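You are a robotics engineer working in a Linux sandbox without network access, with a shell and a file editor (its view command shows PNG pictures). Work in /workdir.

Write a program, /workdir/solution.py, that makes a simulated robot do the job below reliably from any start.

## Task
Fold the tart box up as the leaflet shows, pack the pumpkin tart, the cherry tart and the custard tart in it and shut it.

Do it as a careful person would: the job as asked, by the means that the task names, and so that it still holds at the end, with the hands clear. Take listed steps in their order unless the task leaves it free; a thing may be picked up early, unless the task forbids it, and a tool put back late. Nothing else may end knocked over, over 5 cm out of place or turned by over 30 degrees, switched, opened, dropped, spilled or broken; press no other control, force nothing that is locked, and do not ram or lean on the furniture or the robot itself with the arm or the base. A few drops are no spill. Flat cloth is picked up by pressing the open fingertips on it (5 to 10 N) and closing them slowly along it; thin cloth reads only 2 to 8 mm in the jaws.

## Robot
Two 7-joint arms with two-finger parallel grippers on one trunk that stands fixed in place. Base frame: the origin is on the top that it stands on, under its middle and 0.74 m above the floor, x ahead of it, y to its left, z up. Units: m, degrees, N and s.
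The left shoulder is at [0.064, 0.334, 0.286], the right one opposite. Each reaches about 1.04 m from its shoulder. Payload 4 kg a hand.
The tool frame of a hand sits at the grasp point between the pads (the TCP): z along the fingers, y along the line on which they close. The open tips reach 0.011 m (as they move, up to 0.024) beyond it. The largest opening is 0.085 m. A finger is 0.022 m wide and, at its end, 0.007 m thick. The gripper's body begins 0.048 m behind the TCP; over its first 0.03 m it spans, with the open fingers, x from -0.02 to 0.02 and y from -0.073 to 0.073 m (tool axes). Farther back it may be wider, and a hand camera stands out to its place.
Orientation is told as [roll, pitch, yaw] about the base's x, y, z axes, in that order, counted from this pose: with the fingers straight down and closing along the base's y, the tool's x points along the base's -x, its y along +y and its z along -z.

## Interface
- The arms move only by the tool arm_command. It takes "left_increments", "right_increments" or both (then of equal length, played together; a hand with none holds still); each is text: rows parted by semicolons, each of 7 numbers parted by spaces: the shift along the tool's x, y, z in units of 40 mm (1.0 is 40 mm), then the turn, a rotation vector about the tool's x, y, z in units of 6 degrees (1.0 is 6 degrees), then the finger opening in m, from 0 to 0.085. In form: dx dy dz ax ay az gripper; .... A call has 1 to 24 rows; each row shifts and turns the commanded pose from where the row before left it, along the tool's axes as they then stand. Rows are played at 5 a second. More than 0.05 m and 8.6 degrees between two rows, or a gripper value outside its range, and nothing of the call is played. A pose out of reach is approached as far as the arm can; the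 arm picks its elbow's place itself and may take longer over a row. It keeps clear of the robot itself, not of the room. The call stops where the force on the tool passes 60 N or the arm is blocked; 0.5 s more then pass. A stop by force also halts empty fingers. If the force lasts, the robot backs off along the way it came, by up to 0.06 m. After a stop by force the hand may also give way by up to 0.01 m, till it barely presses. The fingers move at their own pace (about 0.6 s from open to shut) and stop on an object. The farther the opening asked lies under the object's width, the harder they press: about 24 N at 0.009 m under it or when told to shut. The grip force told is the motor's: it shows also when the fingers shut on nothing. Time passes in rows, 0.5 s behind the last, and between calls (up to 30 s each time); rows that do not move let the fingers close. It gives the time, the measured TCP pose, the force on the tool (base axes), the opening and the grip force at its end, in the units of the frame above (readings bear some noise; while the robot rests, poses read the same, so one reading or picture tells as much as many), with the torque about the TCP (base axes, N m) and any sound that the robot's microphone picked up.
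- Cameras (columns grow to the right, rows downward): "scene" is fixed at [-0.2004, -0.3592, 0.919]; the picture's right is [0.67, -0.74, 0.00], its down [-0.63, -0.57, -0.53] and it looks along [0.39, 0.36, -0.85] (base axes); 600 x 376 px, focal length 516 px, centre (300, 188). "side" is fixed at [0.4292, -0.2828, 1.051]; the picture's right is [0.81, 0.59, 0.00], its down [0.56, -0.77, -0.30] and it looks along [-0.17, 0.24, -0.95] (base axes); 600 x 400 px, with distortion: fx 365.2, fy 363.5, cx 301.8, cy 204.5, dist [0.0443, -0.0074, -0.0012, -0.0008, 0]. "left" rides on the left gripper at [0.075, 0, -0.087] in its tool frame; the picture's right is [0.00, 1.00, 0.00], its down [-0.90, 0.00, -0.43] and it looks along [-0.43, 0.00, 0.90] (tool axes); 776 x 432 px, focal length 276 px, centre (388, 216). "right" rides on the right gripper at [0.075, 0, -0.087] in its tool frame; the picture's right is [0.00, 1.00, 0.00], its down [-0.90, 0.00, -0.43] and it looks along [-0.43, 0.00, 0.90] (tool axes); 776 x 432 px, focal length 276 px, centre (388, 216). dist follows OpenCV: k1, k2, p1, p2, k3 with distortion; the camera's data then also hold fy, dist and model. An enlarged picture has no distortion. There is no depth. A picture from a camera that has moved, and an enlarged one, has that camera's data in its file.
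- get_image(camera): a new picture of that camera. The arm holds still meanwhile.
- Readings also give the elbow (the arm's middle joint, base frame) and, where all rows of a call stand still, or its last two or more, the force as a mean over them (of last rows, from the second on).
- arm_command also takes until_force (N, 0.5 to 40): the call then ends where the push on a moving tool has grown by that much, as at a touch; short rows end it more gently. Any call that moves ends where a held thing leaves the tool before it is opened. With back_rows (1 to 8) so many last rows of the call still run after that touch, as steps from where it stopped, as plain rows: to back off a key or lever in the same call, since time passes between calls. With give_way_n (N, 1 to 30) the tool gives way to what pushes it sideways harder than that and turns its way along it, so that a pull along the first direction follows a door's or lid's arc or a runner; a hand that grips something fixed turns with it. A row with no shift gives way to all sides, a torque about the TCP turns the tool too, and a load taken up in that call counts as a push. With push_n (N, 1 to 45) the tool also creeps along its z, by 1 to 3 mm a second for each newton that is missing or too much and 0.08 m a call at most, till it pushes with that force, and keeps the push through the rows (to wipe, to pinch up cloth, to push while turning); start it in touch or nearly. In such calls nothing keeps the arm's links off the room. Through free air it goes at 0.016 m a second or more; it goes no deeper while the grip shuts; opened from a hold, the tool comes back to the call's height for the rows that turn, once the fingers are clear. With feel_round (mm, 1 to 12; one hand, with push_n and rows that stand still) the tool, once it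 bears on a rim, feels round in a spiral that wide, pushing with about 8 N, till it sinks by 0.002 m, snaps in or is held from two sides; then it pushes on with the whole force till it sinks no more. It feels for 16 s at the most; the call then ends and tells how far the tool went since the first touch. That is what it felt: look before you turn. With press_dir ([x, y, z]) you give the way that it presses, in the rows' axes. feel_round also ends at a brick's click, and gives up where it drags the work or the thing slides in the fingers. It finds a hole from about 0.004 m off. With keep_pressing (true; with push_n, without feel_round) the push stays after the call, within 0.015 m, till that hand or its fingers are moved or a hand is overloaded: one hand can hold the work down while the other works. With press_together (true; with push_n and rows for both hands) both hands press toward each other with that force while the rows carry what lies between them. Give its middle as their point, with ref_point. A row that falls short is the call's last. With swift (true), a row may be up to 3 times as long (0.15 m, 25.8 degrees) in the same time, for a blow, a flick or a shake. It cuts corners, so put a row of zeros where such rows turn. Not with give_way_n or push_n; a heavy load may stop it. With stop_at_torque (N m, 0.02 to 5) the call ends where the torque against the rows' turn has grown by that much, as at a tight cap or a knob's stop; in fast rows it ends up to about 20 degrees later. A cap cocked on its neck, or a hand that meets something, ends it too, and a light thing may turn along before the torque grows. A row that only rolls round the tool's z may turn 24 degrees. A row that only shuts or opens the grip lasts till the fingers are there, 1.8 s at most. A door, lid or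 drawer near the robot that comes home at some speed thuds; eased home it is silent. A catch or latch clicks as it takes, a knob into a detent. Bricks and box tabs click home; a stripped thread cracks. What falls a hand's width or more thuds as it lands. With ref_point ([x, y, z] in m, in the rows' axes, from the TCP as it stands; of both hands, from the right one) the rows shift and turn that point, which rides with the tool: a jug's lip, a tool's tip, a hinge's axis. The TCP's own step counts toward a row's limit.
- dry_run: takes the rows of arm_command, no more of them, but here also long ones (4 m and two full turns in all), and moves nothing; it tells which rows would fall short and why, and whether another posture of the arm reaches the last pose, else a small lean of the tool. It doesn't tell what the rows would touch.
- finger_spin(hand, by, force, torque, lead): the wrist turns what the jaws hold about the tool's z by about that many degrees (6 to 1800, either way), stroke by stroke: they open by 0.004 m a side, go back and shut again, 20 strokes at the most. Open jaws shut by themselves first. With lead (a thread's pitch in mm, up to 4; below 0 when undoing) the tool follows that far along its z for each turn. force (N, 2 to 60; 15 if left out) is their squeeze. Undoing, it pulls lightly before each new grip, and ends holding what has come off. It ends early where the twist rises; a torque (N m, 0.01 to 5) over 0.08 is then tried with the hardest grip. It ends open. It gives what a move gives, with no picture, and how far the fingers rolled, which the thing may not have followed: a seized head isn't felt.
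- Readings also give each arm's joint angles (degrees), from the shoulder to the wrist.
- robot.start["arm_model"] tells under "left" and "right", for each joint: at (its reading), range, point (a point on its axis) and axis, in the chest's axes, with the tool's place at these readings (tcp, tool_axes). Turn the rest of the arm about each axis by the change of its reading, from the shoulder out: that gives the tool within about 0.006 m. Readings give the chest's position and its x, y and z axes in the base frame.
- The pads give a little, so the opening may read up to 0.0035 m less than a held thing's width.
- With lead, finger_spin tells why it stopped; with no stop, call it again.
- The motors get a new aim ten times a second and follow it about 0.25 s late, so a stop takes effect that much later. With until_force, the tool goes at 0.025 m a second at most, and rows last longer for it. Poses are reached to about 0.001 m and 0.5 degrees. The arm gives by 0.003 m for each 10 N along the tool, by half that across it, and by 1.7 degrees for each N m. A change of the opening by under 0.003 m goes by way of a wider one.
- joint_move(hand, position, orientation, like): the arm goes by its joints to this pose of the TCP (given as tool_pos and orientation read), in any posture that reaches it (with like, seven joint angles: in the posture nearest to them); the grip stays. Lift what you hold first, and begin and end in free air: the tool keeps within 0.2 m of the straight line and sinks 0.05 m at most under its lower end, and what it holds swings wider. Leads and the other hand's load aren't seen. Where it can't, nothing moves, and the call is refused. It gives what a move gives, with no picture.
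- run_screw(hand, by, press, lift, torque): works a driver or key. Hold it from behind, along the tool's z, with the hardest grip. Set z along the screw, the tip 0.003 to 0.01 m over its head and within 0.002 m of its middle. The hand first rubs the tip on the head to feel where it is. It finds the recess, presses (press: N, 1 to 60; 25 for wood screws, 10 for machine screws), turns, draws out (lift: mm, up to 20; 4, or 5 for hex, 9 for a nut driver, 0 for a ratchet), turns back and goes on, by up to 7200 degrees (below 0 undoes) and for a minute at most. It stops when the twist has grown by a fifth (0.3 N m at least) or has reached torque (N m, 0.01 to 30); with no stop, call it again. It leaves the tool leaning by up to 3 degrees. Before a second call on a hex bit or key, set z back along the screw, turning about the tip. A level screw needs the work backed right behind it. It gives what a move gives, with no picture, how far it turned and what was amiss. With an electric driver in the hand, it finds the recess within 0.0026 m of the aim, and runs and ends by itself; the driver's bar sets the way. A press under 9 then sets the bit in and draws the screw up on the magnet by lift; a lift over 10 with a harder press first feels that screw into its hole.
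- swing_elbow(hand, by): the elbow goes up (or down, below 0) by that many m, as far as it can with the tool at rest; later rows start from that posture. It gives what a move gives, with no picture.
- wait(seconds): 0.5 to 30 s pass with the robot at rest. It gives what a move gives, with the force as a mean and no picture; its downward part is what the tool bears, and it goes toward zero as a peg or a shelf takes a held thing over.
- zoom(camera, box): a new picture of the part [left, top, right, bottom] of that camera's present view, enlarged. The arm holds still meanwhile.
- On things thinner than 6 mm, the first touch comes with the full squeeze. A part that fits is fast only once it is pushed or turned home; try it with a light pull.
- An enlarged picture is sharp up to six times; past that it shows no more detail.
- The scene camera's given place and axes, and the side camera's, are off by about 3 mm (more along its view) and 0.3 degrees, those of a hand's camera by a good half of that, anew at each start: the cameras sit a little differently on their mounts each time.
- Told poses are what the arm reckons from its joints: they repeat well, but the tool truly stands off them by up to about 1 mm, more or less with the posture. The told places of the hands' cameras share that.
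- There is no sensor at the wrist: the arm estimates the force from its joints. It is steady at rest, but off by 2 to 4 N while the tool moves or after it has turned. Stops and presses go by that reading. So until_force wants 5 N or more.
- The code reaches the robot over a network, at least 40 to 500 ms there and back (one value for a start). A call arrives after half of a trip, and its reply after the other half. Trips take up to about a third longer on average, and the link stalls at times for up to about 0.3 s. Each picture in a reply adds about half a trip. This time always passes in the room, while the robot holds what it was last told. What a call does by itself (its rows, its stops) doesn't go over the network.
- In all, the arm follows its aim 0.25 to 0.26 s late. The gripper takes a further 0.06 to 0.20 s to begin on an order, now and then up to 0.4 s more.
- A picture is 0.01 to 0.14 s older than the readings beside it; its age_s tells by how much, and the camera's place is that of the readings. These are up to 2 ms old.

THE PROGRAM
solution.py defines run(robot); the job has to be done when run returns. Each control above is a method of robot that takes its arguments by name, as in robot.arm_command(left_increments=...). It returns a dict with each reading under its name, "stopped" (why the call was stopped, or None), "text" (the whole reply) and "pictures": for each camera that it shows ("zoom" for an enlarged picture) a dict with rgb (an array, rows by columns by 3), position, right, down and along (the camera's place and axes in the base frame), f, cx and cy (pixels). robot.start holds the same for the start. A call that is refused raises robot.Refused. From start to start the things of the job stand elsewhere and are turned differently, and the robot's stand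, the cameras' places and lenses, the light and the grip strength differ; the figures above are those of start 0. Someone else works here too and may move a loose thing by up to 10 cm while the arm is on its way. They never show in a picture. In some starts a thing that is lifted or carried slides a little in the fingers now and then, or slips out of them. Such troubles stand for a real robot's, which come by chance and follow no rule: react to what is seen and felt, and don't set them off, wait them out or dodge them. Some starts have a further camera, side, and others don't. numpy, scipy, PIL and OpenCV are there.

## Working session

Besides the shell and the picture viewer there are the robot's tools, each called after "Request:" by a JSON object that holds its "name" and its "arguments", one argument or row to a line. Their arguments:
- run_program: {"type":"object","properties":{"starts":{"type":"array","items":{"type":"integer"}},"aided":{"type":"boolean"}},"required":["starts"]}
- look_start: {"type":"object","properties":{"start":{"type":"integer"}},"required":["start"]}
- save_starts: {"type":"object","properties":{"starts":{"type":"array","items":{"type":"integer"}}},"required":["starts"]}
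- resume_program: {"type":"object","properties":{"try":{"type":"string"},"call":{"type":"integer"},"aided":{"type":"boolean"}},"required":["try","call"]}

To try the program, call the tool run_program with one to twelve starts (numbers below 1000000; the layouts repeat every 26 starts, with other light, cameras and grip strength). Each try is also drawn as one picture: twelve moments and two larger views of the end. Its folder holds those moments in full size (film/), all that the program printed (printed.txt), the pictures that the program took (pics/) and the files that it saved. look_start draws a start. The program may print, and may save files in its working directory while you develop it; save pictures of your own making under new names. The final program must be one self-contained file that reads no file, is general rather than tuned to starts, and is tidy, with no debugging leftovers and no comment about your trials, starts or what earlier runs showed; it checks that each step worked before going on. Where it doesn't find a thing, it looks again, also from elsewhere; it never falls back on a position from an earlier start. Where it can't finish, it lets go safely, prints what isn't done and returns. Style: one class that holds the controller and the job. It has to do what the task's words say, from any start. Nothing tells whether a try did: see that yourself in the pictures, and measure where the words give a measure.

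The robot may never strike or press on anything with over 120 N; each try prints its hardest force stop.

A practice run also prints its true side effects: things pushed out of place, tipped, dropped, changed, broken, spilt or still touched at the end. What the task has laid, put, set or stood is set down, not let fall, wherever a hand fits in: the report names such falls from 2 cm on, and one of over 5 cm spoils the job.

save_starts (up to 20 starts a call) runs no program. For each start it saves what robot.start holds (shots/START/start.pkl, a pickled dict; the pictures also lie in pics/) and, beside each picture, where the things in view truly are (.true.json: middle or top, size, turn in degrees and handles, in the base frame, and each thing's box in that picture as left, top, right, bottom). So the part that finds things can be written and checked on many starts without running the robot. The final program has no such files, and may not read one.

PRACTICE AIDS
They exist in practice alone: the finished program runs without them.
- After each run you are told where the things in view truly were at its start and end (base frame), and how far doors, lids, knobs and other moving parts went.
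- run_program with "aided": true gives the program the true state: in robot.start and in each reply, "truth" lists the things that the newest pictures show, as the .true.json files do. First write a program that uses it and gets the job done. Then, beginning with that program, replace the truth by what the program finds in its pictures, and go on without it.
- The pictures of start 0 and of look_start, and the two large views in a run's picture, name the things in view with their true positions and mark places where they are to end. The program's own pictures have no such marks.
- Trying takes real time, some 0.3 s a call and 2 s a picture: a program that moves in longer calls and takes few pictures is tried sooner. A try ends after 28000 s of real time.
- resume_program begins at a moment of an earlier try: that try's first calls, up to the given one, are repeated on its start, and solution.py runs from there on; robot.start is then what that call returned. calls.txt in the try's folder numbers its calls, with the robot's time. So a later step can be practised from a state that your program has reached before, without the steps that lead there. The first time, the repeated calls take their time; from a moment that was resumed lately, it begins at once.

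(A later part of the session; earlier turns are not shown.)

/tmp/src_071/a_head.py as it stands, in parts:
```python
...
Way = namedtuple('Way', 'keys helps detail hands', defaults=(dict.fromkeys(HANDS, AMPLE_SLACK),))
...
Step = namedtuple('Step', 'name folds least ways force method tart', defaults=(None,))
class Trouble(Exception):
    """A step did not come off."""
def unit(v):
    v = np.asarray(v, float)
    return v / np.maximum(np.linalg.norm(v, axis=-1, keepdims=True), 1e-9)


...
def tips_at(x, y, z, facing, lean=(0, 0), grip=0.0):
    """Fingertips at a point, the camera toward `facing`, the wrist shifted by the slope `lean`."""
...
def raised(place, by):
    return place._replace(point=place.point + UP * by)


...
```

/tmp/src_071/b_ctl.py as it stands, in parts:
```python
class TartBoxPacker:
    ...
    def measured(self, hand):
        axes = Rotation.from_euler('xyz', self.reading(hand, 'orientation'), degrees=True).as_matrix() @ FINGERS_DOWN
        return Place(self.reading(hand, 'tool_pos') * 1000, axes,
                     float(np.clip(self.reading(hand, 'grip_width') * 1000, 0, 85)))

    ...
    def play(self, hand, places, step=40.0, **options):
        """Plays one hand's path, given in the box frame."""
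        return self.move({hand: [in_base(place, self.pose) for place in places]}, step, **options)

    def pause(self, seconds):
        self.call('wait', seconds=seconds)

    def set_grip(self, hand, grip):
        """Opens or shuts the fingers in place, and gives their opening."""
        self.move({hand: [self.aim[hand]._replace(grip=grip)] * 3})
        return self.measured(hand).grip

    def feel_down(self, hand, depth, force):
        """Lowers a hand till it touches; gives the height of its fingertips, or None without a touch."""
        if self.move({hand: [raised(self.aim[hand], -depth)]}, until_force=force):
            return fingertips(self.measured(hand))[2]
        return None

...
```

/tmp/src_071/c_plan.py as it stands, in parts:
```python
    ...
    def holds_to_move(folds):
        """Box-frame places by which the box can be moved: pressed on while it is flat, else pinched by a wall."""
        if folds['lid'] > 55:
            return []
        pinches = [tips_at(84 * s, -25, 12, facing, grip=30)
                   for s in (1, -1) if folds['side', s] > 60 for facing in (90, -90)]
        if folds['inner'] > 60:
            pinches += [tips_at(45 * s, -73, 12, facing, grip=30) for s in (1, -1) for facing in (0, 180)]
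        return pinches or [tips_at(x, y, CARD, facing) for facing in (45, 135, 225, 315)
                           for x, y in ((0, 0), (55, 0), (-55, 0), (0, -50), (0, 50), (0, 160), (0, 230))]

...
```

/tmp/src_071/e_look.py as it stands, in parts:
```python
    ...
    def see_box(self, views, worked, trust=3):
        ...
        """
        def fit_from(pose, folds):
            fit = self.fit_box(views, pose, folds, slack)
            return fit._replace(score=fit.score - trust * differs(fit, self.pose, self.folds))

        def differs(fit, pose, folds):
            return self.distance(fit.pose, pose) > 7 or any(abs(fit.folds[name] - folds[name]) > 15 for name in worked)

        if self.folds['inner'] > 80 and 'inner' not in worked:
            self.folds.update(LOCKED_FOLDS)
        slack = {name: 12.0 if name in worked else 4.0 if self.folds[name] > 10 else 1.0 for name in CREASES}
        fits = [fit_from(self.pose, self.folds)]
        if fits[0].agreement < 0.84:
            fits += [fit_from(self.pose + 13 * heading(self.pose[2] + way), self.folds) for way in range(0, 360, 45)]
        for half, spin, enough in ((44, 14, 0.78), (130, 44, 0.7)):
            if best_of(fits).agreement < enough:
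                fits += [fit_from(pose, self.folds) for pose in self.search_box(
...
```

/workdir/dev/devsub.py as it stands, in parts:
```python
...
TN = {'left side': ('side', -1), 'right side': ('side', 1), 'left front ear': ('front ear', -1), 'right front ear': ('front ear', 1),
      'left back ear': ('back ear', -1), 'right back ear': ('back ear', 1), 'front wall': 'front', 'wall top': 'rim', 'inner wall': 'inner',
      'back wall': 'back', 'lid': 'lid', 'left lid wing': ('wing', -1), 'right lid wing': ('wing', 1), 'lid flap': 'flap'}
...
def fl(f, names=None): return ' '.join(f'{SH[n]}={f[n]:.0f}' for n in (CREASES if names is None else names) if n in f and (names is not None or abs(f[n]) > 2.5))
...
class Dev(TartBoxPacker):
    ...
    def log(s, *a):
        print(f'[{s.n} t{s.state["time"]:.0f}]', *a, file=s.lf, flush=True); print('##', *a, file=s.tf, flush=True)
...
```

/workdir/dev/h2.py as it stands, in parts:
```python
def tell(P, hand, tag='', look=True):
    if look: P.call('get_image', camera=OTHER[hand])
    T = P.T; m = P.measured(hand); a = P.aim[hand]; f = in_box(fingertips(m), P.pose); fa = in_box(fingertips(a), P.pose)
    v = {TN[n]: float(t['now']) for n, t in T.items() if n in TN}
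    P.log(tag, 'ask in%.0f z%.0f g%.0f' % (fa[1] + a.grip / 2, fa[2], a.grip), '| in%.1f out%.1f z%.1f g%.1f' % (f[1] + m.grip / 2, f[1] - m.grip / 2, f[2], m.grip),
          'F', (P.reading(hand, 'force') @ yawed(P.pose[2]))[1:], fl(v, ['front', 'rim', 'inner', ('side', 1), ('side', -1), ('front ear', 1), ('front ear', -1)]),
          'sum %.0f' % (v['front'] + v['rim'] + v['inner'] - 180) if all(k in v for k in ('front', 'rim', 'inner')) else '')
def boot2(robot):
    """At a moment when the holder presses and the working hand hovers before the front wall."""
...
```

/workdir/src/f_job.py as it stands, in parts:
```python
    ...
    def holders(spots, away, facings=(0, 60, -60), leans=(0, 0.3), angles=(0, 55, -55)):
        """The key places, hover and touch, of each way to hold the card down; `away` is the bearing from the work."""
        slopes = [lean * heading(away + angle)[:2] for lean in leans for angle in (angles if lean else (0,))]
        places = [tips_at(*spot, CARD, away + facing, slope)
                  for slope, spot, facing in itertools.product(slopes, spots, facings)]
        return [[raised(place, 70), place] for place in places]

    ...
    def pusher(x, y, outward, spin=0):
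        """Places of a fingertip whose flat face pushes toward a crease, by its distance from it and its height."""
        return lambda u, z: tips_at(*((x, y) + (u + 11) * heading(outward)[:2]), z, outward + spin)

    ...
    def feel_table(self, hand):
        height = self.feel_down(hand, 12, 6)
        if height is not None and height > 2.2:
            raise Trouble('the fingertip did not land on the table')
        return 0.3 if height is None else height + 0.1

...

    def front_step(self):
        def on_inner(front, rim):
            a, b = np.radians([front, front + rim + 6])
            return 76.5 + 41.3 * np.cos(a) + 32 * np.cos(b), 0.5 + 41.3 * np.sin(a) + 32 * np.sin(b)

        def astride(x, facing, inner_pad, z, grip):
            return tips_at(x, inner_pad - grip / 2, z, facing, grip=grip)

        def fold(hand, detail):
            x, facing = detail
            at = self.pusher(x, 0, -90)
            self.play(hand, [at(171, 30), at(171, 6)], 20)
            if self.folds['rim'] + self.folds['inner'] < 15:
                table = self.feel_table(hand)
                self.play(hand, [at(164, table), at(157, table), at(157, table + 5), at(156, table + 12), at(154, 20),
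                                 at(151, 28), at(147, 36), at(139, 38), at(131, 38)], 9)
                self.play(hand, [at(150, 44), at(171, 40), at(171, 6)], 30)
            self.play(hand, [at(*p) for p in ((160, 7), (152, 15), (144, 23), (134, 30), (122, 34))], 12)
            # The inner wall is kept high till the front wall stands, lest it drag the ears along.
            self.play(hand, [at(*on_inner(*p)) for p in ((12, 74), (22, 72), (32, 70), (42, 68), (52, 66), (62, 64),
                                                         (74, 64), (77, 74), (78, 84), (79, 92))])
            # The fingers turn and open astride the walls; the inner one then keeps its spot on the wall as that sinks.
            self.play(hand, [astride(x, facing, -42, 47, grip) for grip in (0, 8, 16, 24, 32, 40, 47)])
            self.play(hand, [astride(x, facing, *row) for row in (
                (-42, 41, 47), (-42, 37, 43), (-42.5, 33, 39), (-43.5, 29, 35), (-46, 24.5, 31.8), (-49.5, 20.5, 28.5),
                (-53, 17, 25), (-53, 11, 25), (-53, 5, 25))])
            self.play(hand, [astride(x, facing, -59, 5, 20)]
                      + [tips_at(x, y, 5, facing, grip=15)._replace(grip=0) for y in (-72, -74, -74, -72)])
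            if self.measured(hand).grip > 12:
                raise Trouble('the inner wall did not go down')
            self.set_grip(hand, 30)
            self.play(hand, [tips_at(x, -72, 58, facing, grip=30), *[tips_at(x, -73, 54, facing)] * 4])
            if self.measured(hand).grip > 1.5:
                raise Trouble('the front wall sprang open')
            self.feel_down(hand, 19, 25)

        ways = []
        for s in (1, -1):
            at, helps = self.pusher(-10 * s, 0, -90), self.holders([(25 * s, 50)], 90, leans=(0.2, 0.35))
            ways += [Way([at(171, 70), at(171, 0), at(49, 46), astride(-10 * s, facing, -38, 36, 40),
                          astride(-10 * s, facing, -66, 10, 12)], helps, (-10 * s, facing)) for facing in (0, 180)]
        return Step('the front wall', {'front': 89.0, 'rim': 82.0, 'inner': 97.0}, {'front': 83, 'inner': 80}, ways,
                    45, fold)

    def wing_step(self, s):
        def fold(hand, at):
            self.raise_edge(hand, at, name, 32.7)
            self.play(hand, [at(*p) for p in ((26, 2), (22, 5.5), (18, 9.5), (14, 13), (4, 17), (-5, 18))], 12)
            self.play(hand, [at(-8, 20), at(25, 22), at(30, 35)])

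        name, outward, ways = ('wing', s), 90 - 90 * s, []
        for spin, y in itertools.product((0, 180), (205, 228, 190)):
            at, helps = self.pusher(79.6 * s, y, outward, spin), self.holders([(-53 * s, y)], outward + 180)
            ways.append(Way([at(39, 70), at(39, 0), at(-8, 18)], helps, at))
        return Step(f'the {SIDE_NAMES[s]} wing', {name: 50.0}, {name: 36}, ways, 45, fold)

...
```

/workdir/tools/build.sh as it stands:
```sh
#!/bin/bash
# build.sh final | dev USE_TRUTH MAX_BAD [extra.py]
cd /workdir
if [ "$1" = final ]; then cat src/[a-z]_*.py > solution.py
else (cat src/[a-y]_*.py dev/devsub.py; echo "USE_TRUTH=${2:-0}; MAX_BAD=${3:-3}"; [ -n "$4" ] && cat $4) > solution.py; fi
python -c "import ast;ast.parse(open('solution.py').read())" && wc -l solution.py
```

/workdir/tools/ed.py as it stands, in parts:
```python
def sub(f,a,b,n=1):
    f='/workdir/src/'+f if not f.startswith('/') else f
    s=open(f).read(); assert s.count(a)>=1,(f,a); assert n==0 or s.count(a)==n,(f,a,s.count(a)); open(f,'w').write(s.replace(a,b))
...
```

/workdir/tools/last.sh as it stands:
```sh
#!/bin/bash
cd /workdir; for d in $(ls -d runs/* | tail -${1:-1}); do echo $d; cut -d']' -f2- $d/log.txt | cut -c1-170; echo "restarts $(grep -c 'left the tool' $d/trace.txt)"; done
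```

Request:
{"name": "resume_program", "arguments": {
  "try": "071_start164",
  "call": 216,
  "aided": true
}}

```text
start 164: the program ran to its end; ended at 401 s after 26 calls; force stops 0; side effects: tart box is still touched; tart box roll is still touched; picture: runs/074_start164/film.png
truly, at the start (base frame, m): tart box middle [0.186, -0.139, 0.002], turned 154.0 degrees; pumpkin tart middle [0.188, 0.093, 0.019], turned -3.0 degrees; tart box inside top [0.185, -0.14, 0.003], turned 154.0 degrees; cherry tart middle [0.193, 0.179, 0.019], turned -3.0 degrees; custard tart middle [0.197, 0.265, 0.019], turned -3.0 degrees; tart box left front ear middle [0.323, -0.095, 0.002], turned to -0.0 degrees (shut 90.0, open 0.0); tart box inner wall middle [0.248, -0.009, 0.002], turned to 0.0 degrees (shut 90.0, open 0.0); tart box wall top middle [0.238, -0.03, 0.002], turned to -0.0 degrees (shut 90.0, open 0.0); tart box front wall middle [0.228, -0.051, 0.002], turned to -0.0 degrees (shut 90.0, open 0.0); tart box leaflet middle [0.552, -0.243, 0.133], turned -80.0 degrees; tart board middle [0.193, 0.179, 0.005], turned -3.0 degrees; tart box left side middle [0.28, -0.184, 0.002], turned to 0.0 degrees (shut 90.0, open 0.0); tart box right front ear middle [0.134, -0.004, 0.002], turned to -0.0 degrees (shut 90.0, open 0.0); tart box left back ear middle [0.238, -0.271, 0.002], turned to 0.0 degrees (shut 90.0, open 0.0); tart box right side middle [0.091, -0.093, 0.002], turned to 0.0 degrees (shut 90.0, open 0.0); tart box back wall middle [0.143, -0.227, 0.002], turned to -0.0 degrees (shut 90.0, open 0.0)
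truly, at the end (base frame, m): tart box middle [0.274, -0.157, 0.001], turned 174.0 degrees; pumpkin tart middle [0.188, 0.093, 0.019], turned -3.0 degrees; tart box inside top [0.274, -0.158, 0.003], turned 174.0 degrees; cherry tart middle [0.193, 0.179, 0.019], turned -3.0 degrees; custard tart middle [0.197, 0.265, 0.019], turned -3.0 degrees; tart box wall top middle [0.281, -0.084, 0.043], turned to 82.1 degrees (shut 90.0, open 0.0); tart box right back ear middle [0.206, -0.222, 0.022], turned to 91.9 degrees (shut 90.0, open 0.0); tart box inner wall middle [0.281, -0.088, 0.023], turned to 96.8 degrees (shut 90.0, open 0.0); tart box front wall middle [0.282, -0.081, 0.022], turned to 90.6 degrees (shut 90.0, open 0.0); tart box back wall middle [0.264, -0.253, 0.001], turned to 0.4 degrees (shut 90.0, open 0.0); tart box left front ear middle [0.34, -0.09, 0.023], turned to 90.9 degrees (shut 90.0, open 0.0); tart box left back ear middle [0.328, -0.234, 0.022], turned to 93.2 degrees (shut 90.0, open 0.0); tart box right front ear middle [0.223, -0.078, 0.023], turned to 90.9 degrees (shut 90.0, open 0.0); tart box right side middle [0.19, -0.148, 0.022], turned to 88.6 degrees (shut 90.0, open 0.0); tart box left side middle [0.358, -0.165, 0.022], turned to 88.6 degrees (shut 90.0, open 0.0); tart box lid middle [0.255, -0.345, 0.002], turned to -0.4 degrees (shut 90.0, open 0.0)
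truly, parts that move: tart box left front ear turns from 90 (shut) to 0 (open) degrees: -0 at the start, -5.8 to 154.7 on the way, 90.9 at the end; tart box inner wall turns from 90 (shut) to 0 (open) degrees: 0 at the start, 0 to 108.6 on the way, 96.8 at the end; tart box wall top turns from 90 (shut) to 0 (open) degrees: -0 at the start, -0 to 97.4 on the way, 82.1 at the end; tart box front wall turns from 90 (shut) to 0 (open) degrees: -0 at the start, -0.1 to 90.6 on the way, 90.6 at the end; tart box left side turns from 90 (shut) to 0 (open) degrees: 0 at the start, 0 to 137.1 on the way, 88.6 at the end; tart box right front ear turns from 90 (shut) to 0 (open) degrees: -0 at the start, -4.1 to 152.8 on the way, 90.9 at the end; tart box left back ear turns from 90 (shut) to 0 (open) degrees: 0 at the start, -5.8 to 164.6 on the way, 93.2 at the end; tart box right side turns from 90 (shut) to 0 (open) degrees: 0 at the start, 0 to 136.3 on the way, 88.6 at the end
```

Request:
{"name": "resume_program", "arguments": {
  "try": "071_start164",
  "call": 242,
  "aided": true
}}

```text
start 164: the program ran to its end; ended at 430 s after 20 calls; force stops 0; side effects: tart box is still touched; picture: runs/075_start164/film.png
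truly, at the start (base frame, m): tart box middle [0.186, -0.139, 0.002], turned 154.0 degrees; pumpkin tart middle [0.188, 0.093, 0.019], turned -3.0 degrees; tart box inside top [0.185, -0.14, 0.003], turned 154.0 degrees; cherry tart middle [0.193, 0.179, 0.019], turned -3.0 degrees; custard tart middle [0.197, 0.265, 0.019], turned -3.0 degrees; tart box left front ear middle [0.323, -0.095, 0.002], turned to -0.0 degrees (shut 90.0, open 0.0); tart box inner wall middle [0.248, -0.009, 0.002], turned to 0.0 degrees (shut 90.0, open 0.0); tart box wall top middle [0.238, -0.03, 0.002], turned to -0.0 degrees (shut 90.0, open 0.0); tart box front wall middle [0.228, -0.051, 0.002], turned to -0.0 degrees (shut 90.0, open 0.0); tart box leaflet middle [0.552, -0.243, 0.133], turned -80.0 degrees; tart board middle [0.193, 0.179, 0.005], turned -3.0 degrees; tart box left side middle [0.28, -0.184, 0.002], turned to 0.0 degrees (shut 90.0, open 0.0); tart box right front ear middle [0.134, -0.004, 0.002], turned to -0.0 degrees (shut 90.0, open 0.0); tart box left back ear middle [0.238, -0.271, 0.002], turned to 0.0 degrees (shut 90.0, open 0.0); tart box right side middle [0.091, -0.093, 0.002], turned to 0.0 degrees (shut 90.0, open 0.0); tart box back wall middle [0.143, -0.227, 0.002], turned to -0.0 degrees (shut 90.0, open 0.0)
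truly, at the end (base frame, m): tart box middle [0.273, -0.155, 0.001], turned 174.0 degrees; pumpkin tart middle [0.188, 0.093, 0.019], turned -3.0 degrees; tart box inside top [0.273, -0.156, 0.003], turned 174.0 degrees; cherry tart middle [0.193, 0.179, 0.019], turned -3.0 degrees; custard tart middle [0.197, 0.265, 0.019], turned -3.0 degrees; tart box inner wall middle [0.284, -0.047, 0.042], turned to 53.7 degrees (shut 90.0, open 0.0); tart box right back ear middle [0.202, -0.22, 0.025], turned to 91.9 degrees (shut 90.0, open 0.0); tart box back wall middle [0.263, -0.251, 0.001], turned to 0.3 degrees (shut 90.0, open 0.0); tart box front wall middle [0.282, -0.059, 0.01], turned to 23.8 degrees (shut 90.0, open 0.0); tart box wall top middle [0.284, -0.039, 0.021], turned to 38.8 degrees (shut 90.0, open 0.0); tart box left front ear middle [0.341, -0.087, 0.025], turned to 87.6 degrees (shut 90.0, open 0.0); tart box right front ear middle [0.219, -0.074, 0.026], turned to 86.8 degrees (shut 90.0, open 0.0); tart box left back ear middle [0.329, -0.232, 0.025], turned to 93.2 degrees (shut 90.0, open 0.0); tart box right side middle [0.186, -0.146, 0.022], turned to 81.4 degrees (shut 90.0, open 0.0); tart box left side middle [0.359, -0.163, 0.022], turned to 81.9 degrees (shut 90.0, open 0.0); tart box lid middle [0.254, -0.343, 0.002], turned to -0.1 degrees (shut 90.0, open 0.0)
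truly, parts that move: tart box left front ear turns from 90 (shut) to 0 (open) degrees: -0 at the start, -0 to 98.6 on the way, 87.6 at the end; tart box inner wall turns from 90 (shut) to 0 (open) degrees: 0 at the start, 0 to 110.3 on the way, 53.7 at the end; tart box wall top turns from 90 (shut) to 0 (open) degrees: -0 at the start, -0 to 83.1 on the way, 38.8 at the end; tart box front wall turns from 90 (shut) to 0 (open) degrees: -0 at the start, -0.2 to 91 on the way, 23.8 at the end; tart box left side turns from 90 (shut) to 0 (open) degrees: 0 at the start, 0 to 89.7 on the way, 81.9 at the end; tart box right front ear turns from 90 (shut) to 0 (open) degrees: -0 at the start, -0 to 98.6 on the way, 86.8 at the end; tart box left back ear turns from 90 (shut) to 0 (open) degrees: 0 at the start, 0 to 93.2 on the way, 93.2 at the end; tart box right side turns from 90 (shut) to 0 (open) degrees: 0 at the start, 0 to 89.6 on the way, 81.4 at the end
```

```bash
/workdir/tools/last.sh 2
```

```text
runs/074_start164
 left (np.float64(-10.0), 180) s+=81 s-=82 fe+=87 fe-=87 be+=92 be-=93
  ask in-182 z6 g0 | in-181.8 out-181.8 z5.9 g0.0 F [ 0.8 -3.3] front=0 rim=0 inner=-0 s+=81 s-=82 fe+=87 fe-=87 sum -180
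  ask in-142 z38 g0 | in-144.3 out-144.3 z38.7 g0.0 F [-4.2  3. ] front=3 rim=53 inner=18 s+=81 s-=82 fe+=87 fe-=87 sum -105
  ask in-182 z6 g0 | in-182.4 out-182.4 z6.2 g0.0 F [-0.1  0.4] front=-0 rim=23 inner=6 s+=81 s-=82 fe+=87 fe-=87 sum -151
  ask in-133 z34 g0 | in-134.5 out-134.5 z35.1 g0.0 F [-3.5  2.5] front=7 rim=63 inner=17 s+=81 s-=82 fe+=87 fe-=87 sum -93
  ask in-63 z43 g0 | in-60.3 out-60.3 z48.1 g0.0 F [-0.4  7.9] front=87 rim=63 inner=24 s+=82 s-=82 fe+=94 fe-=94 sum -6
  ask in-42 z47 g47 | in-40.6 out-88.2 z49.4 g47.6 F [1.6 3.4] front=86 rim=67 inner=21 s+=83 s-=83 fe+=93 fe-=93 sum -6
  ask in-53 z5 g25 | in-53.4 out-77.8 z8.7 g24.4 F [-0.3  5.9] front=90 rim=97 inner=57 s+=90 s-=90 fe+=91 fe-=91 sum 65
  ask in-72 z5 g0 | in-69.0 out-78.2 z9.3 g9.2 F [-3.8  7.8] front=90 rim=72 inner=108 s+=88 s-=88 fe+=90 fe-=90 sum 90
  ask in-73 z54 g0 | in-72.5 out-72.5 z53.6 g0.0 F [0.5 1.1] front=90 rim=75 inner=103 s+=88 s-=88 fe+=90 fe-=90 sum 88
 heard heard: click, click
 end ask in-73 z35 g0 | in-71.2 out-71.2 z42.6 g0.0 F [-2.9 13.5] front=91 rim=82 inner=97 s+=89 s-=89 fe+=91 fe-=91 sum 90
restarts 1
runs/075_start164
 left (np.float64(-10.0), 180) s+=81 s-=82 fe+=87 fe-=88 be+=92 be-=93 front=47 rim=44 inner=59
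  ask in-182 z6 g0 | in-181.3 out-181.3 z6.1 g0.0 F [-1.2  0.9] front=47 rim=44 inner=59 s+=81 s-=82 fe+=87 fe-=88 sum -29
  ask in-133 z34 g0 | in-133.2 out-133.2 z34.2 g0.0 F [-0.2  1.3] front=47 rim=44 inner=59 s+=81 s-=82 fe+=87 fe-=88 sum -29
  ask in-63 z43 g0 | in-60.0 out-60.0 z47.4 g0.0 F [0.5 9.6] front=55 rim=50 inner=66 s+=82 s-=82 fe+=95 fe-=94 sum -9
  ask in-42 z47 g47 | in-42.3 out-89.1 z47.6 g46.8 F [0.8 1.5] front=23 rim=36 inner=52 s+=81 s-=82 fe+=87 fe-=88 sum -68
  ask in-53 z5 g25 | in-53.1 out-78.3 z5.5 g25.2 F [0.1 2.4] front=12 rim=48 inner=71 s+=81 s-=82 fe+=87 fe-=88 sum -49
  ask in-72 z5 g0 | in-71.5 out-71.5 z6.0 g0.0 F [-0.8  1.5] front=19 rim=50 inner=70 s+=81 s-=82 fe+=87 fe-=88 sum -42
  ask in-73 z54 g0 | in-73.4 out-73.4 z54.0 g0.0 F [-0.   0.7] front=24 rim=39 inner=54 s+=81 s-=82 fe+=87 fe-=88 sum -64
 end ask in-73 z35 g0 | in-73.1 out-73.1 z35.2 g0.0 F [ 0.6 -0.6] front=24 rim=39 inner=54 s+=81 s-=82 fe+=87 fe-=88 sum -64
restarts 0
```

```bash
cd /workdir/tools; cat > e1.py <<'E'
from ed import *
s=open('../src/f_job.py').read()
a=s.index("    def front_step(self):"); b=s.index("    def wing_step(self, s):")
s=s[:a]+'''    def front_step(self):
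        def on_inner(front, rim):
            a, b = np.radians([front, front + rim + 6])
            return 76.5 + 41.3 * np.cos(a) + 32 * np.cos(b), 0.5 + 41.3 * np.sin(a) + 32 * np.sin(b)

        def astride(x, facing, y, z, grip, lean=0.0):
            """The fingers on both sides of the walls, by the place of the outer fingertip."""
            across = grip / 2 * unit([1, lean])
            return tips_at(x, y + across[0], z + across[1], facing, (0, -lean), grip)

        def behind(x, facing, front, radius=37.0, grip=85.0):
            a = np.radians(front)
            return astride(x, facing, -78 - radius * np.cos(a), 2 + radius * np.sin(a), grip, 0.42)

        def raise_flat(hand, x, facing):
            at = self.pusher(x, 0, -90)
            self.play(hand, [at(171, 30), at(171, 6)], 20)
            if self.folds['rim'] + self.folds['inner'] < 15:
                table = self.feel_table(hand)
                self.play(hand, [at(164, table), at(157, table), at(157, table + 5), at(156, table + 12), at(154, 20),
                                 at(151, 28), at(147, 36), at(139, 38), at(131, 38)], 9)
                self.play(hand, [at(150, 44), at(171, 40), at(171, 6)], 30)
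            self.play(hand, [at(*p) for p in ((160, 7), (152, 15), (144, 23), (134, 30), (122, 34))], 12)
            # The inner wall is kept high till the front wall stands, lest it drag the ears along.
            self.play(hand, [at(*on_inner(*p)) for p in ((12, 74), (22, 72), (32, 70), (42, 68), (52, 66), (62, 64),
                                                         (74, 64), (77, 74), (78, 84), (79, 92))])
            self.play(hand, [astride(x, facing, -42 - grip, 47, grip) for grip in (0, 8, 16, 24, 32, 40, 47)])
            self.play(hand, [astride(x, facing, *row) for row in ((-89, 41, 47), (-85, 37, 43), (-81.5, 33, 39))])

        def raise_curled(hand, x, facing):
            # The outer finger pushes the front wall upright, and the lean keeps the inner one above the inner wall.
            self.play(hand, [behind(x, facing, start, 56), *[behind(x, facing, front, 37, grip) for front, grip in zip(
                np.linspace(start, 90, 9), np.linspace(85, 57, 9))]], 20)
            self.play(hand, [astride(x, facing, *row) for row in (
                (-78, 40, 51, 0.42), (-78, 40, 45, 0.42), (-78, 40, 39, 0.42), (-78, 38, 39, 0.28),
                (-78, 36, 35, 0.14), (-78, 33, 35))])

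        def fold(hand, detail):
            x, facing = detail
            (raise_curled if curled else raise_flat)(hand, x, facing)
            # The inner fingertip keeps its spot on the sinking wall; it would buckle if it slid toward the edge.
            self.play(hand, [astride(x, facing, -78, z, grip) for z, grip in (
                (29, 35), (24.5, 31.8), (20.5, 28.5), (17, 25), (11, 25), (5, 25))])
            self.play(hand, [astride(x, facing, -79, 5, 20)]
                      + [tips_at(x, y, 5, facing, grip=15)._replace(grip=0) for y in (-72, -74, -74, -72)])
            if self.measured(hand).grip > 12:
                raise Trouble('the inner wall did not go down')
            self.set_grip(hand, 30)
            self.play(hand, [tips_at(x, -72, 58, facing, grip=30), *[tips_at(x, -73, 54, facing)] * 4])
            if self.measured(hand).grip > 1.5:
                raise Trouble('the front wall sprang open')
            self.feel_down(hand, 19, 25)

        curled = self.folds['rim'] + self.folds['inner'] > 75
        start, ways = np.clip(self.folds['front'] - 15, 8, 35), []
        for s, facing in itertools.product((1, -1), (0, 180)):
            x, at = -10 * s, self.pusher(-10 * s, 0, -90)
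            keys = [at(171, 70), at(171, 0), at(49, 46)]
            if curled:
                keys = [raised(behind(x, facing, start, 56), 65), behind(x, facing, start, 56),
                        behind(x, facing, 90, 37, 57)]
            ways.append(Way(keys + [astride(x, facing, -78, 36, 40), astride(x, facing, -78, 10, 12)],
                            self.holders([(25 * s, 50)], 90, leans=(0.2, 0.35)), (x, facing)))
        return Step('the front wall', {'front': 89.0, 'rim': 82.0, 'inner': 97.0}, {'front': 83, 'inner': 80}, ways,
                    45, fold)

'''+s[b:]
open('../src/f_job.py','w').write(s)
sub('c_plan.py',"        if folds['inner'] > 60:\n","        if is_locked(folds):\n")
sub('e_look.py',"if self.folds['inner'] > 80 and 'inner' not in worked:","if is_locked(self.folds) and 'inner' not in worked:")
E
python e1.py; grep -n "^def " ../src/a_head.py; grep -n "def lid_point" -A8 ../src/a_head.py
```

```text
48:def mirrored(name, parent, corners):
102:def unit(v):
107:def wrap(angle):
111:def heading(angle):
117:def bearing(v):
121:def turn(axis, angle):
125:def dot(a, b):
129:def yawed(angle):
134:def placed(points, pose):
142:def in_base(place, pose):
148:def stacked(places):
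153:def in_box(points, pose):
158:def along_outline(corners, step):
172:def half_planes(corners):
177:def outside_by(corners, points):
183:def segment_gap(a, b, c, d):
193:def tip_length(grip):
198:def tips_at(x, y, z, facing, lean=(0, 0), grip=0.0):
207:def fingertips(place):
211:def raised(place, by):
215:def panel_frames(folds):
226:def crease_line(name):
234:def edge_samples():
254:def lineage(name):
262:def card_points(folds, step=20.0, filled=False):
276:def card_above(folds, height):
282:def lid_point(back, lid, along, inward=0.0):
289:def hand_blocks(grip):
302:def hand_balls(place):
313:def hands_apart(one, two):
320:def best_of(fits):
324:def signed_distance(free, cell):
330:def on_map(values, points, coarseness=1):
336:def near_points(points, radius):
282:def lid_point(back, lid, along, inward=0.0):
283-    """(Y, Z) of a point `along` the lid from its crease and `inward` of its face."""
284-    a, b = np.radians([back, back + lid])
285-    return (76.5 + 40.9 * np.cos(a) + along * np.cos(b) - inward * np.sin(b),
286-            1.5 + 40.9 * np.sin(a) + along * np.sin(b) + inward * np.cos(b))
287-
288-
289-def hand_blocks(grip):
290-    """The gripper as blocks (low corner, high corner) in its tool frame; the last ones are its cameras."""
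```

```bash
cd /workdir/tools; cat > e1.py <<'E'
from ed import *
sub('a_head.py','''def lid_point(back,''','''def is_locked(folds):
    """Whether the front wall stands with the inner wall down behind it."""
    return min(folds['front'], folds['inner']) > 80


def lid_point(back,''')
E
python e1.py; cd ..; tools/build.sh dev 0 3 dev/h2.py
```

```text
1920 solution.py
```

Request:
{"name": "resume_program", "arguments": {
  "try": "071_start164",
  "call": 242,
  "aided": true
}}

```text
start 164: the program ran to its end; ended at 421 s after 11 calls; force stops 0; side effects: tart box is still touched; tart box front is still touched; tart box inner is still touched; picture: runs/076_start164/film.png
truly, at the start (base frame, m): tart box middle [0.186, -0.139, 0.002], turned 154.0 degrees; pumpkin tart middle [0.188, 0.093, 0.019], turned -3.0 degrees; tart box inside top [0.185, -0.14, 0.003], turned 154.0 degrees; cherry tart middle [0.193, 0.179, 0.019], turned -3.0 degrees; custard tart middle [0.197, 0.265, 0.019], turned -3.0 degrees; tart box left front ear middle [0.323, -0.095, 0.002], turned to -0.0 degrees (shut 90.0, open 0.0); tart box inner wall middle [0.248, -0.009, 0.002], turned to 0.0 degrees (shut 90.0, open 0.0); tart box wall top middle [0.238, -0.03, 0.002], turned to -0.0 degrees (shut 90.0, open 0.0); tart box front wall middle [0.228, -0.051, 0.002], turned to -0.0 degrees (shut 90.0, open 0.0); tart box leaflet middle [0.552, -0.243, 0.133], turned -80.0 degrees; tart board middle [0.193, 0.179, 0.005], turned -3.0 degrees; tart box left side middle [0.28, -0.184, 0.002], turned to 0.0 degrees (shut 90.0, open 0.0); tart box right front ear middle [0.134, -0.004, 0.002], turned to -0.0 degrees (shut 90.0, open 0.0); tart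 box left back ear middle [0.238, -0.271, 0.002], turned to 0.0 degrees (shut 90.0, open 0.0); tart box right side middle [0.091, -0.093, 0.002], turned to 0.0 degrees (shut 90.0, open 0.0); tart box back wall middle [0.143, -0.227, 0.002], turned to -0.0 degrees (shut 90.0, open 0.0)
truly, at the end (base frame, m): tart box middle [0.273, -0.155, 0.001], turned 174.0 degrees; pumpkin tart middle [0.188, 0.093, 0.019], turned -3.0 degrees; tart box inside top [0.273, -0.157, 0.003], turned 174.0 degrees; cherry tart middle [0.193, 0.179, 0.019], turned -3.0 degrees; custard tart middle [0.197, 0.265, 0.019], turned -3.0 degrees; tart box wall top middle [0.28, -0.081, 0.045], turned to 53.0 degrees (shut 90.0, open 0.0); tart box inner wall middle [0.28, -0.089, 0.027], turned to 113.5 degrees (shut 90.0, open 0.0); tart box front wall middle [0.281, -0.079, 0.022], turned to 89.3 degrees (shut 90.0, open 0.0); tart box right back ear middle [0.204, -0.221, 0.023], turned to 91.9 degrees (shut 90.0, open 0.0); tart box left front ear middle [0.34, -0.088, 0.024], turned to 89.5 degrees (shut 90.0, open 0.0); tart box back wall middle [0.263, -0.252, 0.001], turned to 0.3 degrees (shut 90.0, open 0.0); tart box right front ear middle [0.221, -0.076, 0.024], turned to 89.5 degrees (shut 90.0, open 0.0); tart box left back ear middle [0.328, -0.233, 0.023], turned to 93.2 degrees (shut 90.0, open 0.0); tart box right side middle [0.188, -0.147, 0.022], turned to 86.1 degrees (shut 90.0, open 0.0); tart box left side middle [0.358, -0.164, 0.022], turned to 86.1 degrees (shut 90.0, open 0.0); tart box lid middle [0.254, -0.344, 0.002], turned to -0.1 degrees (shut 90.0, open 0.0)
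truly, parts that move: tart box left front ear turns from 90 (shut) to 0 (open) degrees: -0 at the start, -0 to 94.4 on the way, 89.5 at the end; tart box inner wall turns from 90 (shut) to 0 (open) degrees: 0 at the start, 0 to 113.5 on the way, 113.5 at the end; tart box wall top turns from 90 (shut) to 0 (open) degrees: -0 at the start, -0 to 53 on the way, 53 at the end; tart box front wall turns from 90 (shut) to 0 (open) degrees: -0 at the start, -0 to 90.8 on the way, 89.3 at the end; tart box left side turns from 90 (shut) to 0 (open) degrees: 0 at the start, 0 to 86.1 on the way, 86.1 at the end; tart box right front ear turns from 90 (shut) to 0 (open) degrees: -0 at the start, -0 to 94.3 on the way, 89.5 at the end; tart box left back ear turns from 90 (shut) to 0 (open) degrees: 0 at the start, 0 to 93.2 on the way, 93.2 at the end; tart box right side turns from 90 (shut) to 0 (open) degrees: 0 at the start, 0 to 86.1 on the way, 86.1 at the end
```

```bash
/workdir/tools/last.sh 1
```

```text
runs/076_start164
 left (np.float64(-10.0), 180) s+=81 s-=82 fe+=87 fe-=88 be+=92 be-=93 front=47 rim=44 inner=59
  ask in-23 z50 g57 | in-23.0 out-80.6 z50.3 g57.6 F [-2.7 -0.6] front=88 rim=43 inner=59 s+=81 s-=82 fe+=92 fe-=91 sum 10
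  ask in-43 z33 g35 | in-43.1 out-78.3 z35.1 g35.2 F [-3.1  3.5] front=90 rim=45 inner=67 s+=82 s-=82 fe+=94 fe-=94 sum 22
  ask in-53 z5 g25 | in-51.1 out-77.9 z20.0 g26.8 F [-8.7 27.3] front=91 rim=41 inner=101 s+=84 s-=84 fe+=92 fe-=92 sum 53
  ask in-72 z5 g0 | in-62.1 out-78.5 z14.1 g16.4 F [-3.6 14.3] front=89 rim=52 inner=113 s+=86 s-=86 fe+=90 fe-=90 sum 75
 TROUBLE the inner wall did not go down
restarts 0
```

```bash
cd /workdir/tools; cat > e1.py <<'E'
from ed import *
s=open('../src/f_job.py').read()
a=s.index("            self.play(hand, [astride(x, facing, *row) for row in ((-89, 41, 47)"); b=s.index("            if self.measured(hand).grip > 12:")
s=s[:a]+'''            # The inner fingertip keeps its spot on the sinking wall; it would buckle if it slid toward the edge.
            self.play(hand, [astride(x, facing, *row) for row in (
                (-89, 41, 47), (-85, 37, 43), (-81.5, 33, 39), (-78.5, 29, 35), (-78, 24.5, 31.8), (-78, 20.5, 28.5),
                (-78, 17, 25), (-78, 11, 25), (-78, 5, 25))])

        def roll_curled(hand, x, facing):
            # The outer finger pushes the front wall upright, and the lean keeps the inner one above the inner wall.
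            self.play(hand, [behind(x, facing, start, 56), *[behind(x, facing, front, 37, grip) for front, grip in zip(
                np.linspace(start, 90, 9), np.linspace(85, 57, 9))]], 20)
            self.play(hand, [astride(x, facing, -78, 40, grip, 0.42) for grip in (50, 44, 38, 32, 26, 20)])
            # Pressed close to its crease, the inner wall takes the rim down over the ears.
            self.play(hand, [astride(x, facing, -78, z, 20, lean) for z, lean in ((39, 0.28), (38, 0.14), (36, 0))])
            self.play(hand, [astride(x, facing, -78, 5, 20)], 6)

        def fold(hand, detail):
            x, facing = detail
            (roll_curled if curled else roll_flat)(hand, x, facing)
            self.play(hand, [astride(x, facing, -79, 5, 20)]
                      + [tips_at(x, y, 5, facing, grip=15)._replace(grip=0) for y in (-72, -74, -74, -72)])
'''+s[b:]
s=s.replace('def raise_flat','def roll_flat')
open('../src/f_job.py','w').write(s)
E
python e1.py; cd ..; tools/build.sh dev 0 3 dev/h2.py
```

```text
1921 solution.py
```

Request:
{"name": "resume_program", "arguments": {
  "try": "071_start164",
  "call": 242,
  "aided": true
}}

```text
start 164: the program ran to its end; ended at 422 s after 13 calls; force stops 0; side effects: tart box is still touched; tart box front is still touched; tart box inner is still touched; picture: runs/077_start164/film.png
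truly, at the start (base frame, m): tart box middle [0.186, -0.139, 0.002], turned 154.0 degrees; pumpkin tart middle [0.188, 0.093, 0.019], turned -3.0 degrees; tart box inside top [0.185, -0.14, 0.003], turned 154.0 degrees; cherry tart middle [0.193, 0.179, 0.019], turned -3.0 degrees; custard tart middle [0.197, 0.265, 0.019], turned -3.0 degrees; tart box left front ear middle [0.323, -0.095, 0.002], turned to -0.0 degrees (shut 90.0, open 0.0); tart box inner wall middle [0.248, -0.009, 0.002], turned to 0.0 degrees (shut 90.0, open 0.0); tart box wall top middle [0.238, -0.03, 0.002], turned to -0.0 degrees (shut 90.0, open 0.0); tart box front wall middle [0.228, -0.051, 0.002], turned to -0.0 degrees (shut 90.0, open 0.0); tart box leaflet middle [0.552, -0.243, 0.133], turned -80.0 degrees; tart board middle [0.193, 0.179, 0.005], turned -3.0 degrees; tart box left side middle [0.28, -0.184, 0.002], turned to 0.0 degrees (shut 90.0, open 0.0); tart box right front ear middle [0.134, -0.004, 0.002], turned to -0.0 degrees (shut 90.0, open 0.0); tart box left back ear middle [0.238, -0.271, 0.002], turned to 0.0 degrees (shut 90.0, open 0.0); tart box right side middle [0.091, -0.093, 0.002], turned to 0.0 degrees (shut 90.0, open 0.0); tart box back wall middle [0.143, -0.227, 0.002], turned to -0.0 degrees (shut 90.0, open 0.0)
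truly, at the end (base frame, m): tart box middle [0.273, -0.155, 0.001], turned 174.0 degrees; pumpkin tart middle [0.188, 0.093, 0.019], turned -3.0 degrees; tart box inside top [0.273, -0.157, 0.003], turned 174.0 degrees; cherry tart middle [0.193, 0.179, 0.019], turned -3.0 degrees; custard tart middle [0.197, 0.265, 0.019], turned -3.0 degrees; tart box wall top middle [0.28, -0.082, 0.045], turned to 53.2 degrees (shut 90.0, open 0.0); tart box inner wall middle [0.28, -0.09, 0.027], turned to 110.7 degrees (shut 90.0, open 0.0); tart box front wall middle [0.281, -0.079, 0.022], turned to 90.6 degrees (shut 90.0, open 0.0); tart box right back ear middle [0.204, -0.221, 0.023], turned to 91.9 degrees (shut 90.0, open 0.0); tart box back wall middle [0.263, -0.252, 0.001], turned to 0.3 degrees (shut 90.0, open 0.0); tart box left front ear middle [0.34, -0.089, 0.024], turned to 91.3 degrees (shut 90.0, open 0.0); tart box right front ear middle [0.221, -0.077, 0.024], turned to 91.3 degrees (shut 90.0, open 0.0); tart box left back ear middle [0.328, -0.233, 0.023], turned to 93.2 degrees (shut 90.0, open 0.0); tart box right side middle [0.188, -0.147, 0.022], turned to 86.0 degrees (shut 90.0, open 0.0); tart box left side middle [0.358, -0.164, 0.022], turned to 86.0 degrees (shut 90.0, open 0.0); tart box lid middle [0.254, -0.344, 0.002], turned to -0.1 degrees (shut 90.0, open 0.0)
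truly, parts that move: tart box left front ear turns from 90 (shut) to 0 (open) degrees: -0 at the start, -0 to 95.3 on the way, 91.3 at the end; tart box inner wall turns from 90 (shut) to 0 (open) degrees: 0 at the start, 0 to 110.7 on the way, 110.7 at the end; tart box wall top turns from 90 (shut) to 0 (open) degrees: -0 at the start, -0 to 53.2 on the way, 53.2 at the end; tart box front wall turns from 90 (shut) to 0 (open) degrees: -0 at the start, -0 to 91.1 on the way, 90.6 at the end; tart box left side turns from 90 (shut) to 0 (open) degrees: 0 at the start, 0 to 86 on the way, 86 at the end; tart box right front ear turns from 90 (shut) to 0 (open) degrees: -0 at the start, -0 to 95.3 on the way, 91.3 at the end; tart box left back ear turns from 90 (shut) to 0 (open) degrees: 0 at the start, 0 to 93.2 on the way, 93.2 at the end; tart box right side turns from 90 (shut) to 0 (open) degrees: 0 at the start, 0 to 86 on the way, 86 at the end
```

```bash
/workdir/tools/last.sh 1
```

```text
runs/077_start164
 left (np.float64(-10.0), 180) s+=81 s-=82 fe+=87 fe-=88 be+=92 be-=93 front=47 rim=44 inner=59
  ask in-23 z50 g57 | in-23.2 out-80.8 z49.9 g57.6 F [-3.4 -2.3] front=88 rim=43 inner=59 s+=81 s-=82 fe+=91 fe-=91 sum 10
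  ask in-59 z44 g20 | in-59.2 out-79.2 z44.3 g20.0 F [-1.8 -0.5] front=88 rim=42 inner=58 s+=81 s-=82 fe+=91 fe-=91 sum 8
  ask in-58 z36 g20 | in-56.6 out-77.0 z40.3 g20.4 F [-0.8  7.2] front=91 rim=43 inner=70 s+=82 s-=82 fe+=95 fe-=95 sum 24
  ask in-58 z5 g20 | in-53.0 out-79.4 z31.5 g26.4 F [-12.8  51.4] front=91 rim=40 inner=99 s+=84 s-=84 fe+=93 fe-=93 sum 50
  ask in-72 z5 g0 | in-64.6 out-78.2 z27.6 g13.6 F [-12.1  43.8] front=91 rim=52 inner=110 s+=86 s-=86 fe+=91 fe-=91 sum 73
 TROUBLE the inner wall did not go down
restarts 0
```

```bash
cd /workdir; cp src/f_job.py /tmp/f_job_lean.py; cat dev/h2.py > dev/h3.py; cat >> dev/h3.py <<'E'


def run(robot):
    P, hand, detail = boot2(robot); P.log(hand, detail, fl(P.folds)); x, facing = detail
    play = P.play
    def played(hand, places, *a, **k):
        r = play(hand, places, *a, **k); tell(P, hand); return r
    P.play = played
    at = P.pusher(x, 0, -90)
    try:
        P.play(hand, [at(171, 85), at(30, 85), at(30, 22)])
        P.play(hand, [at(60, 22), at(85, 20)], 12)
        P.play(hand, [at(105, 14), at(120, 9)], 12)
        P.play(hand, [at(132, 4), at(136, 0)], 12)
        P.pause(5); tell(P, hand, 'held')
        P.play(hand, [at(136, 30), at(136, 70), at(171, 70)])
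        P.folds.update({TN[n]: float(t['now']) for n, t in P.T.items() if n in TN})
        P.front_step().method(hand, detail); tell(P, hand, 'end')
    except Trouble as e: P.log('TROUBLE', e)
E
tools/build.sh dev 0 3 dev/h3.py
```

```text
1940 solution.py
```

Request:
{"name": "resume_program", "arguments": {
  "try": "071_start164",
  "call": 242,
  "aided": true
}}

```text
start 164: the program ran to its end; ended at 444 s after 32 calls; force stops 0; side effects: tart box is still touched; picture: runs/078_start164/film.png
truly, at the start (base frame, m): tart box middle [0.186, -0.139, 0.002], turned 154.0 degrees; pumpkin tart middle [0.188, 0.093, 0.019], turned -3.0 degrees; tart box inside top [0.185, -0.14, 0.003], turned 154.0 degrees; cherry tart middle [0.193, 0.179, 0.019], turned -3.0 degrees; custard tart middle [0.197, 0.265, 0.019], turned -3.0 degrees; tart box left front ear middle [0.323, -0.095, 0.002], turned to -0.0 degrees (shut 90.0, open 0.0); tart box inner wall middle [0.248, -0.009, 0.002], turned to 0.0 degrees (shut 90.0, open 0.0); tart box wall top middle [0.238, -0.03, 0.002], turned to -0.0 degrees (shut 90.0, open 0.0); tart box front wall middle [0.228, -0.051, 0.002], turned to -0.0 degrees (shut 90.0, open 0.0); tart box leaflet middle [0.552, -0.243, 0.133], turned -80.0 degrees; tart board middle [0.193, 0.179, 0.005], turned -3.0 degrees; tart box left side middle [0.28, -0.184, 0.002], turned to 0.0 degrees (shut 90.0, open 0.0); tart box right front ear middle [0.134, -0.004, 0.002], turned to -0.0 degrees (shut 90.0, open 0.0); tart box left back ear middle [0.238, -0.271, 0.002], turned to 0.0 degrees (shut 90.0, open 0.0); tart box right side middle [0.091, -0.093, 0.002], turned to 0.0 degrees (shut 90.0,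 open 0.0); tart box back wall middle [0.143, -0.227, 0.002], turned to -0.0 degrees (shut 90.0, open 0.0)
truly, at the end (base frame, m): tart box middle [0.272, -0.148, 0.001], turned 175.0 degrees; pumpkin tart middle [0.188, 0.093, 0.019], turned -3.0 degrees; tart box inside top [0.272, -0.149, 0.003], turned 175.0 degrees; cherry tart middle [0.193, 0.179, 0.019], turned -3.0 degrees; custard tart middle [0.197, 0.265, 0.019], turned -3.0 degrees; tart box right back ear middle [0.202, -0.214, 0.025], turned to 91.8 degrees (shut 90.0, open 0.0); tart box back wall middle [0.263, -0.244, 0.002], turned to 0.7 degrees (shut 90.0, open 0.0); tart box front wall middle [0.281, -0.052, 0.007], turned to 16.7 degrees (shut 90.0, open 0.0); tart box left front ear middle [0.341, -0.079, 0.025], turned to 87.6 degrees (shut 90.0, open 0.0); tart box inner wall middle [0.284, -0.02, 0.036], turned to 38.1 degrees (shut 90.0, open 0.0); tart box wall top middle [0.284, -0.029, 0.015], turned to 15.8 degrees (shut 90.0, open 0.0); tart box right front ear middle [0.218, -0.067, 0.026], turned to 86.8 degrees (shut 90.0, open 0.0); tart box left back ear middle [0.329, -0.225, 0.025], turned to 93.1 degrees (shut 90.0, open 0.0); tart box right side middle [0.186, -0.139, 0.022], turned to 81.4 degrees (shut 90.0, open 0.0); tart box left side middle [0.359, -0.156, 0.022], turned to 81.9 degrees (shut 90.0, open 0.0); tart box lid middle [0.254, -0.336, 0.002], turned to -0.7 degrees (shut 90.0, open 0.0)
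truly, parts that move: tart box left front ear turns from 90 (shut) to 0 (open) degrees: -0 at the start, -0 to 88.9 on the way, 87.6 at the end; tart box inner wall turns from 90 (shut) to 0 (open) degrees: 0 at the start, 0 to 69 on the way, 38.1 at the end; tart box wall top turns from 90 (shut) to 0 (open) degrees: -0 at the start, -8.9 to 44.5 on the way, 15.8 at the end; tart box front wall turns from 90 (shut) to 0 (open) degrees: -0 at the start, -0 to 67.7 on the way, 16.7 at the end; tart box left side turns from 90 (shut) to 0 (open) degrees: 0 at the start, 0 to 82.4 on the way, 81.9 at the end; tart box right front ear turns from 90 (shut) to 0 (open) degrees: -0 at the start, -0 to 92 on the way, 86.8 at the end; tart box left back ear turns from 90 (shut) to 0 (open) degrees: 0 at the start, 0 to 93.2 on the way, 93.1 at the end; tart box right side turns from 90 (shut) to 0 (open) degrees: 0 at the start, 0 to 82.4 on the way, 81.4 at the end
```

```bash
/workdir/tools/last.sh 1
```

```text
runs/078_start164
 left (np.float64(-10.0), 180) s+=81 s-=82 fe+=87 fe-=88 be+=92 be-=93 front=47 rim=44 inner=59
  ask in-41 z22 g0 | in-40.9 out-40.9 z21.9 g0.0 F [-0.1  1.7] front=47 rim=44 inner=59 s+=81 s-=82 fe+=87 fe-=88 sum -29
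  ask in-96 z20 g0 | in-96.3 out-96.3 z19.9 g0.0 F [0.2 1.6] front=22 rim=34 inner=49 s+=81 s-=82 fe+=87 fe-=88 sum -75
  ask in-125 z9 g0 | in-113.0 out-113.0 z10.3 g0.0 F [18.7  1.6] front=9 rim=13 inner=39 s+=81 s-=82 fe+=87 fe-=88 sum -119
  ask in-145 z0 g0 | in-144.1 out-144.1 z1.6 g0.0 F [1.8 5.3] front=1 rim=-9 inner=8 s+=81 s-=82 fe+=87 fe-=88 sum -180
 held ask in-145 z0 g0 | in-144.2 out-144.2 z1.6 g0.0 F [2.6 5.4] front=1 rim=-9 inner=8 s+=81 s-=82 fe+=87 fe-=88 sum -180
  ask in-182 z70 g0 | in-181.6 out-181.6 z70.4 g0.0 F [0.  2.1] front=14 rim=5 inner=25 s+=81 s-=82 fe+=87 fe-=88 sum -136
  ask in-182 z6 g0 | in-182.1 out-182.1 z6.0 g0.0 F [-1.2  2.4] front=14 rim=5 inner=25 s+=81 s-=82 fe+=87 fe-=88 sum -136
  ask in-133 z34 g0 | in-133.1 out-133.1 z34.1 g0.0 F [-0.9  1.1] front=28 rim=18 inner=41 s+=81 s-=82 fe+=87 fe-=88 sum -93
  ask in-64 z43 g0 | in-61.9 out-61.9 z46.1 g0.0 F [-0.8  6.5] front=68 rim=43 inner=69 s+=82 s-=82 fe+=92 fe-=89 sum -1
  ask in-42 z47 g47 | in-41.9 out-88.7 z47.2 g46.8 F [-0.8  0.8] front=27 rim=16 inner=38 s+=81 s-=82 fe+=87 fe-=88 sum -98
  ask in-53 z5 g25 | in-53.0 out-77.4 z4.8 g24.4 F [ 0.2 -0.2] front=26 rim=16 inner=38 s+=81 s-=82 fe+=87 fe-=88 sum -99
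  ask in-72 z5 g0 | in-72.0 out-72.0 z5.1 g0.0 F [0.  0.2] front=26 rim=16 inner=38 s+=81 s-=82 fe+=87 fe-=88 sum -99
  ask in-73 z54 g0 | in-73.2 out-73.2 z53.9 g0.0 F [0.3 0.4] front=17 rim=16 inner=38 s+=81 s-=82 fe+=87 fe-=88 sum -109
 end ask in-73 z35 g0 | in-73.4 out-73.4 z35.0 g0.0 F [0. 0.] front=17 rim=16 inner=38 s+=81 s-=82 fe+=87 fe-=88 sum -109
restarts 0
```

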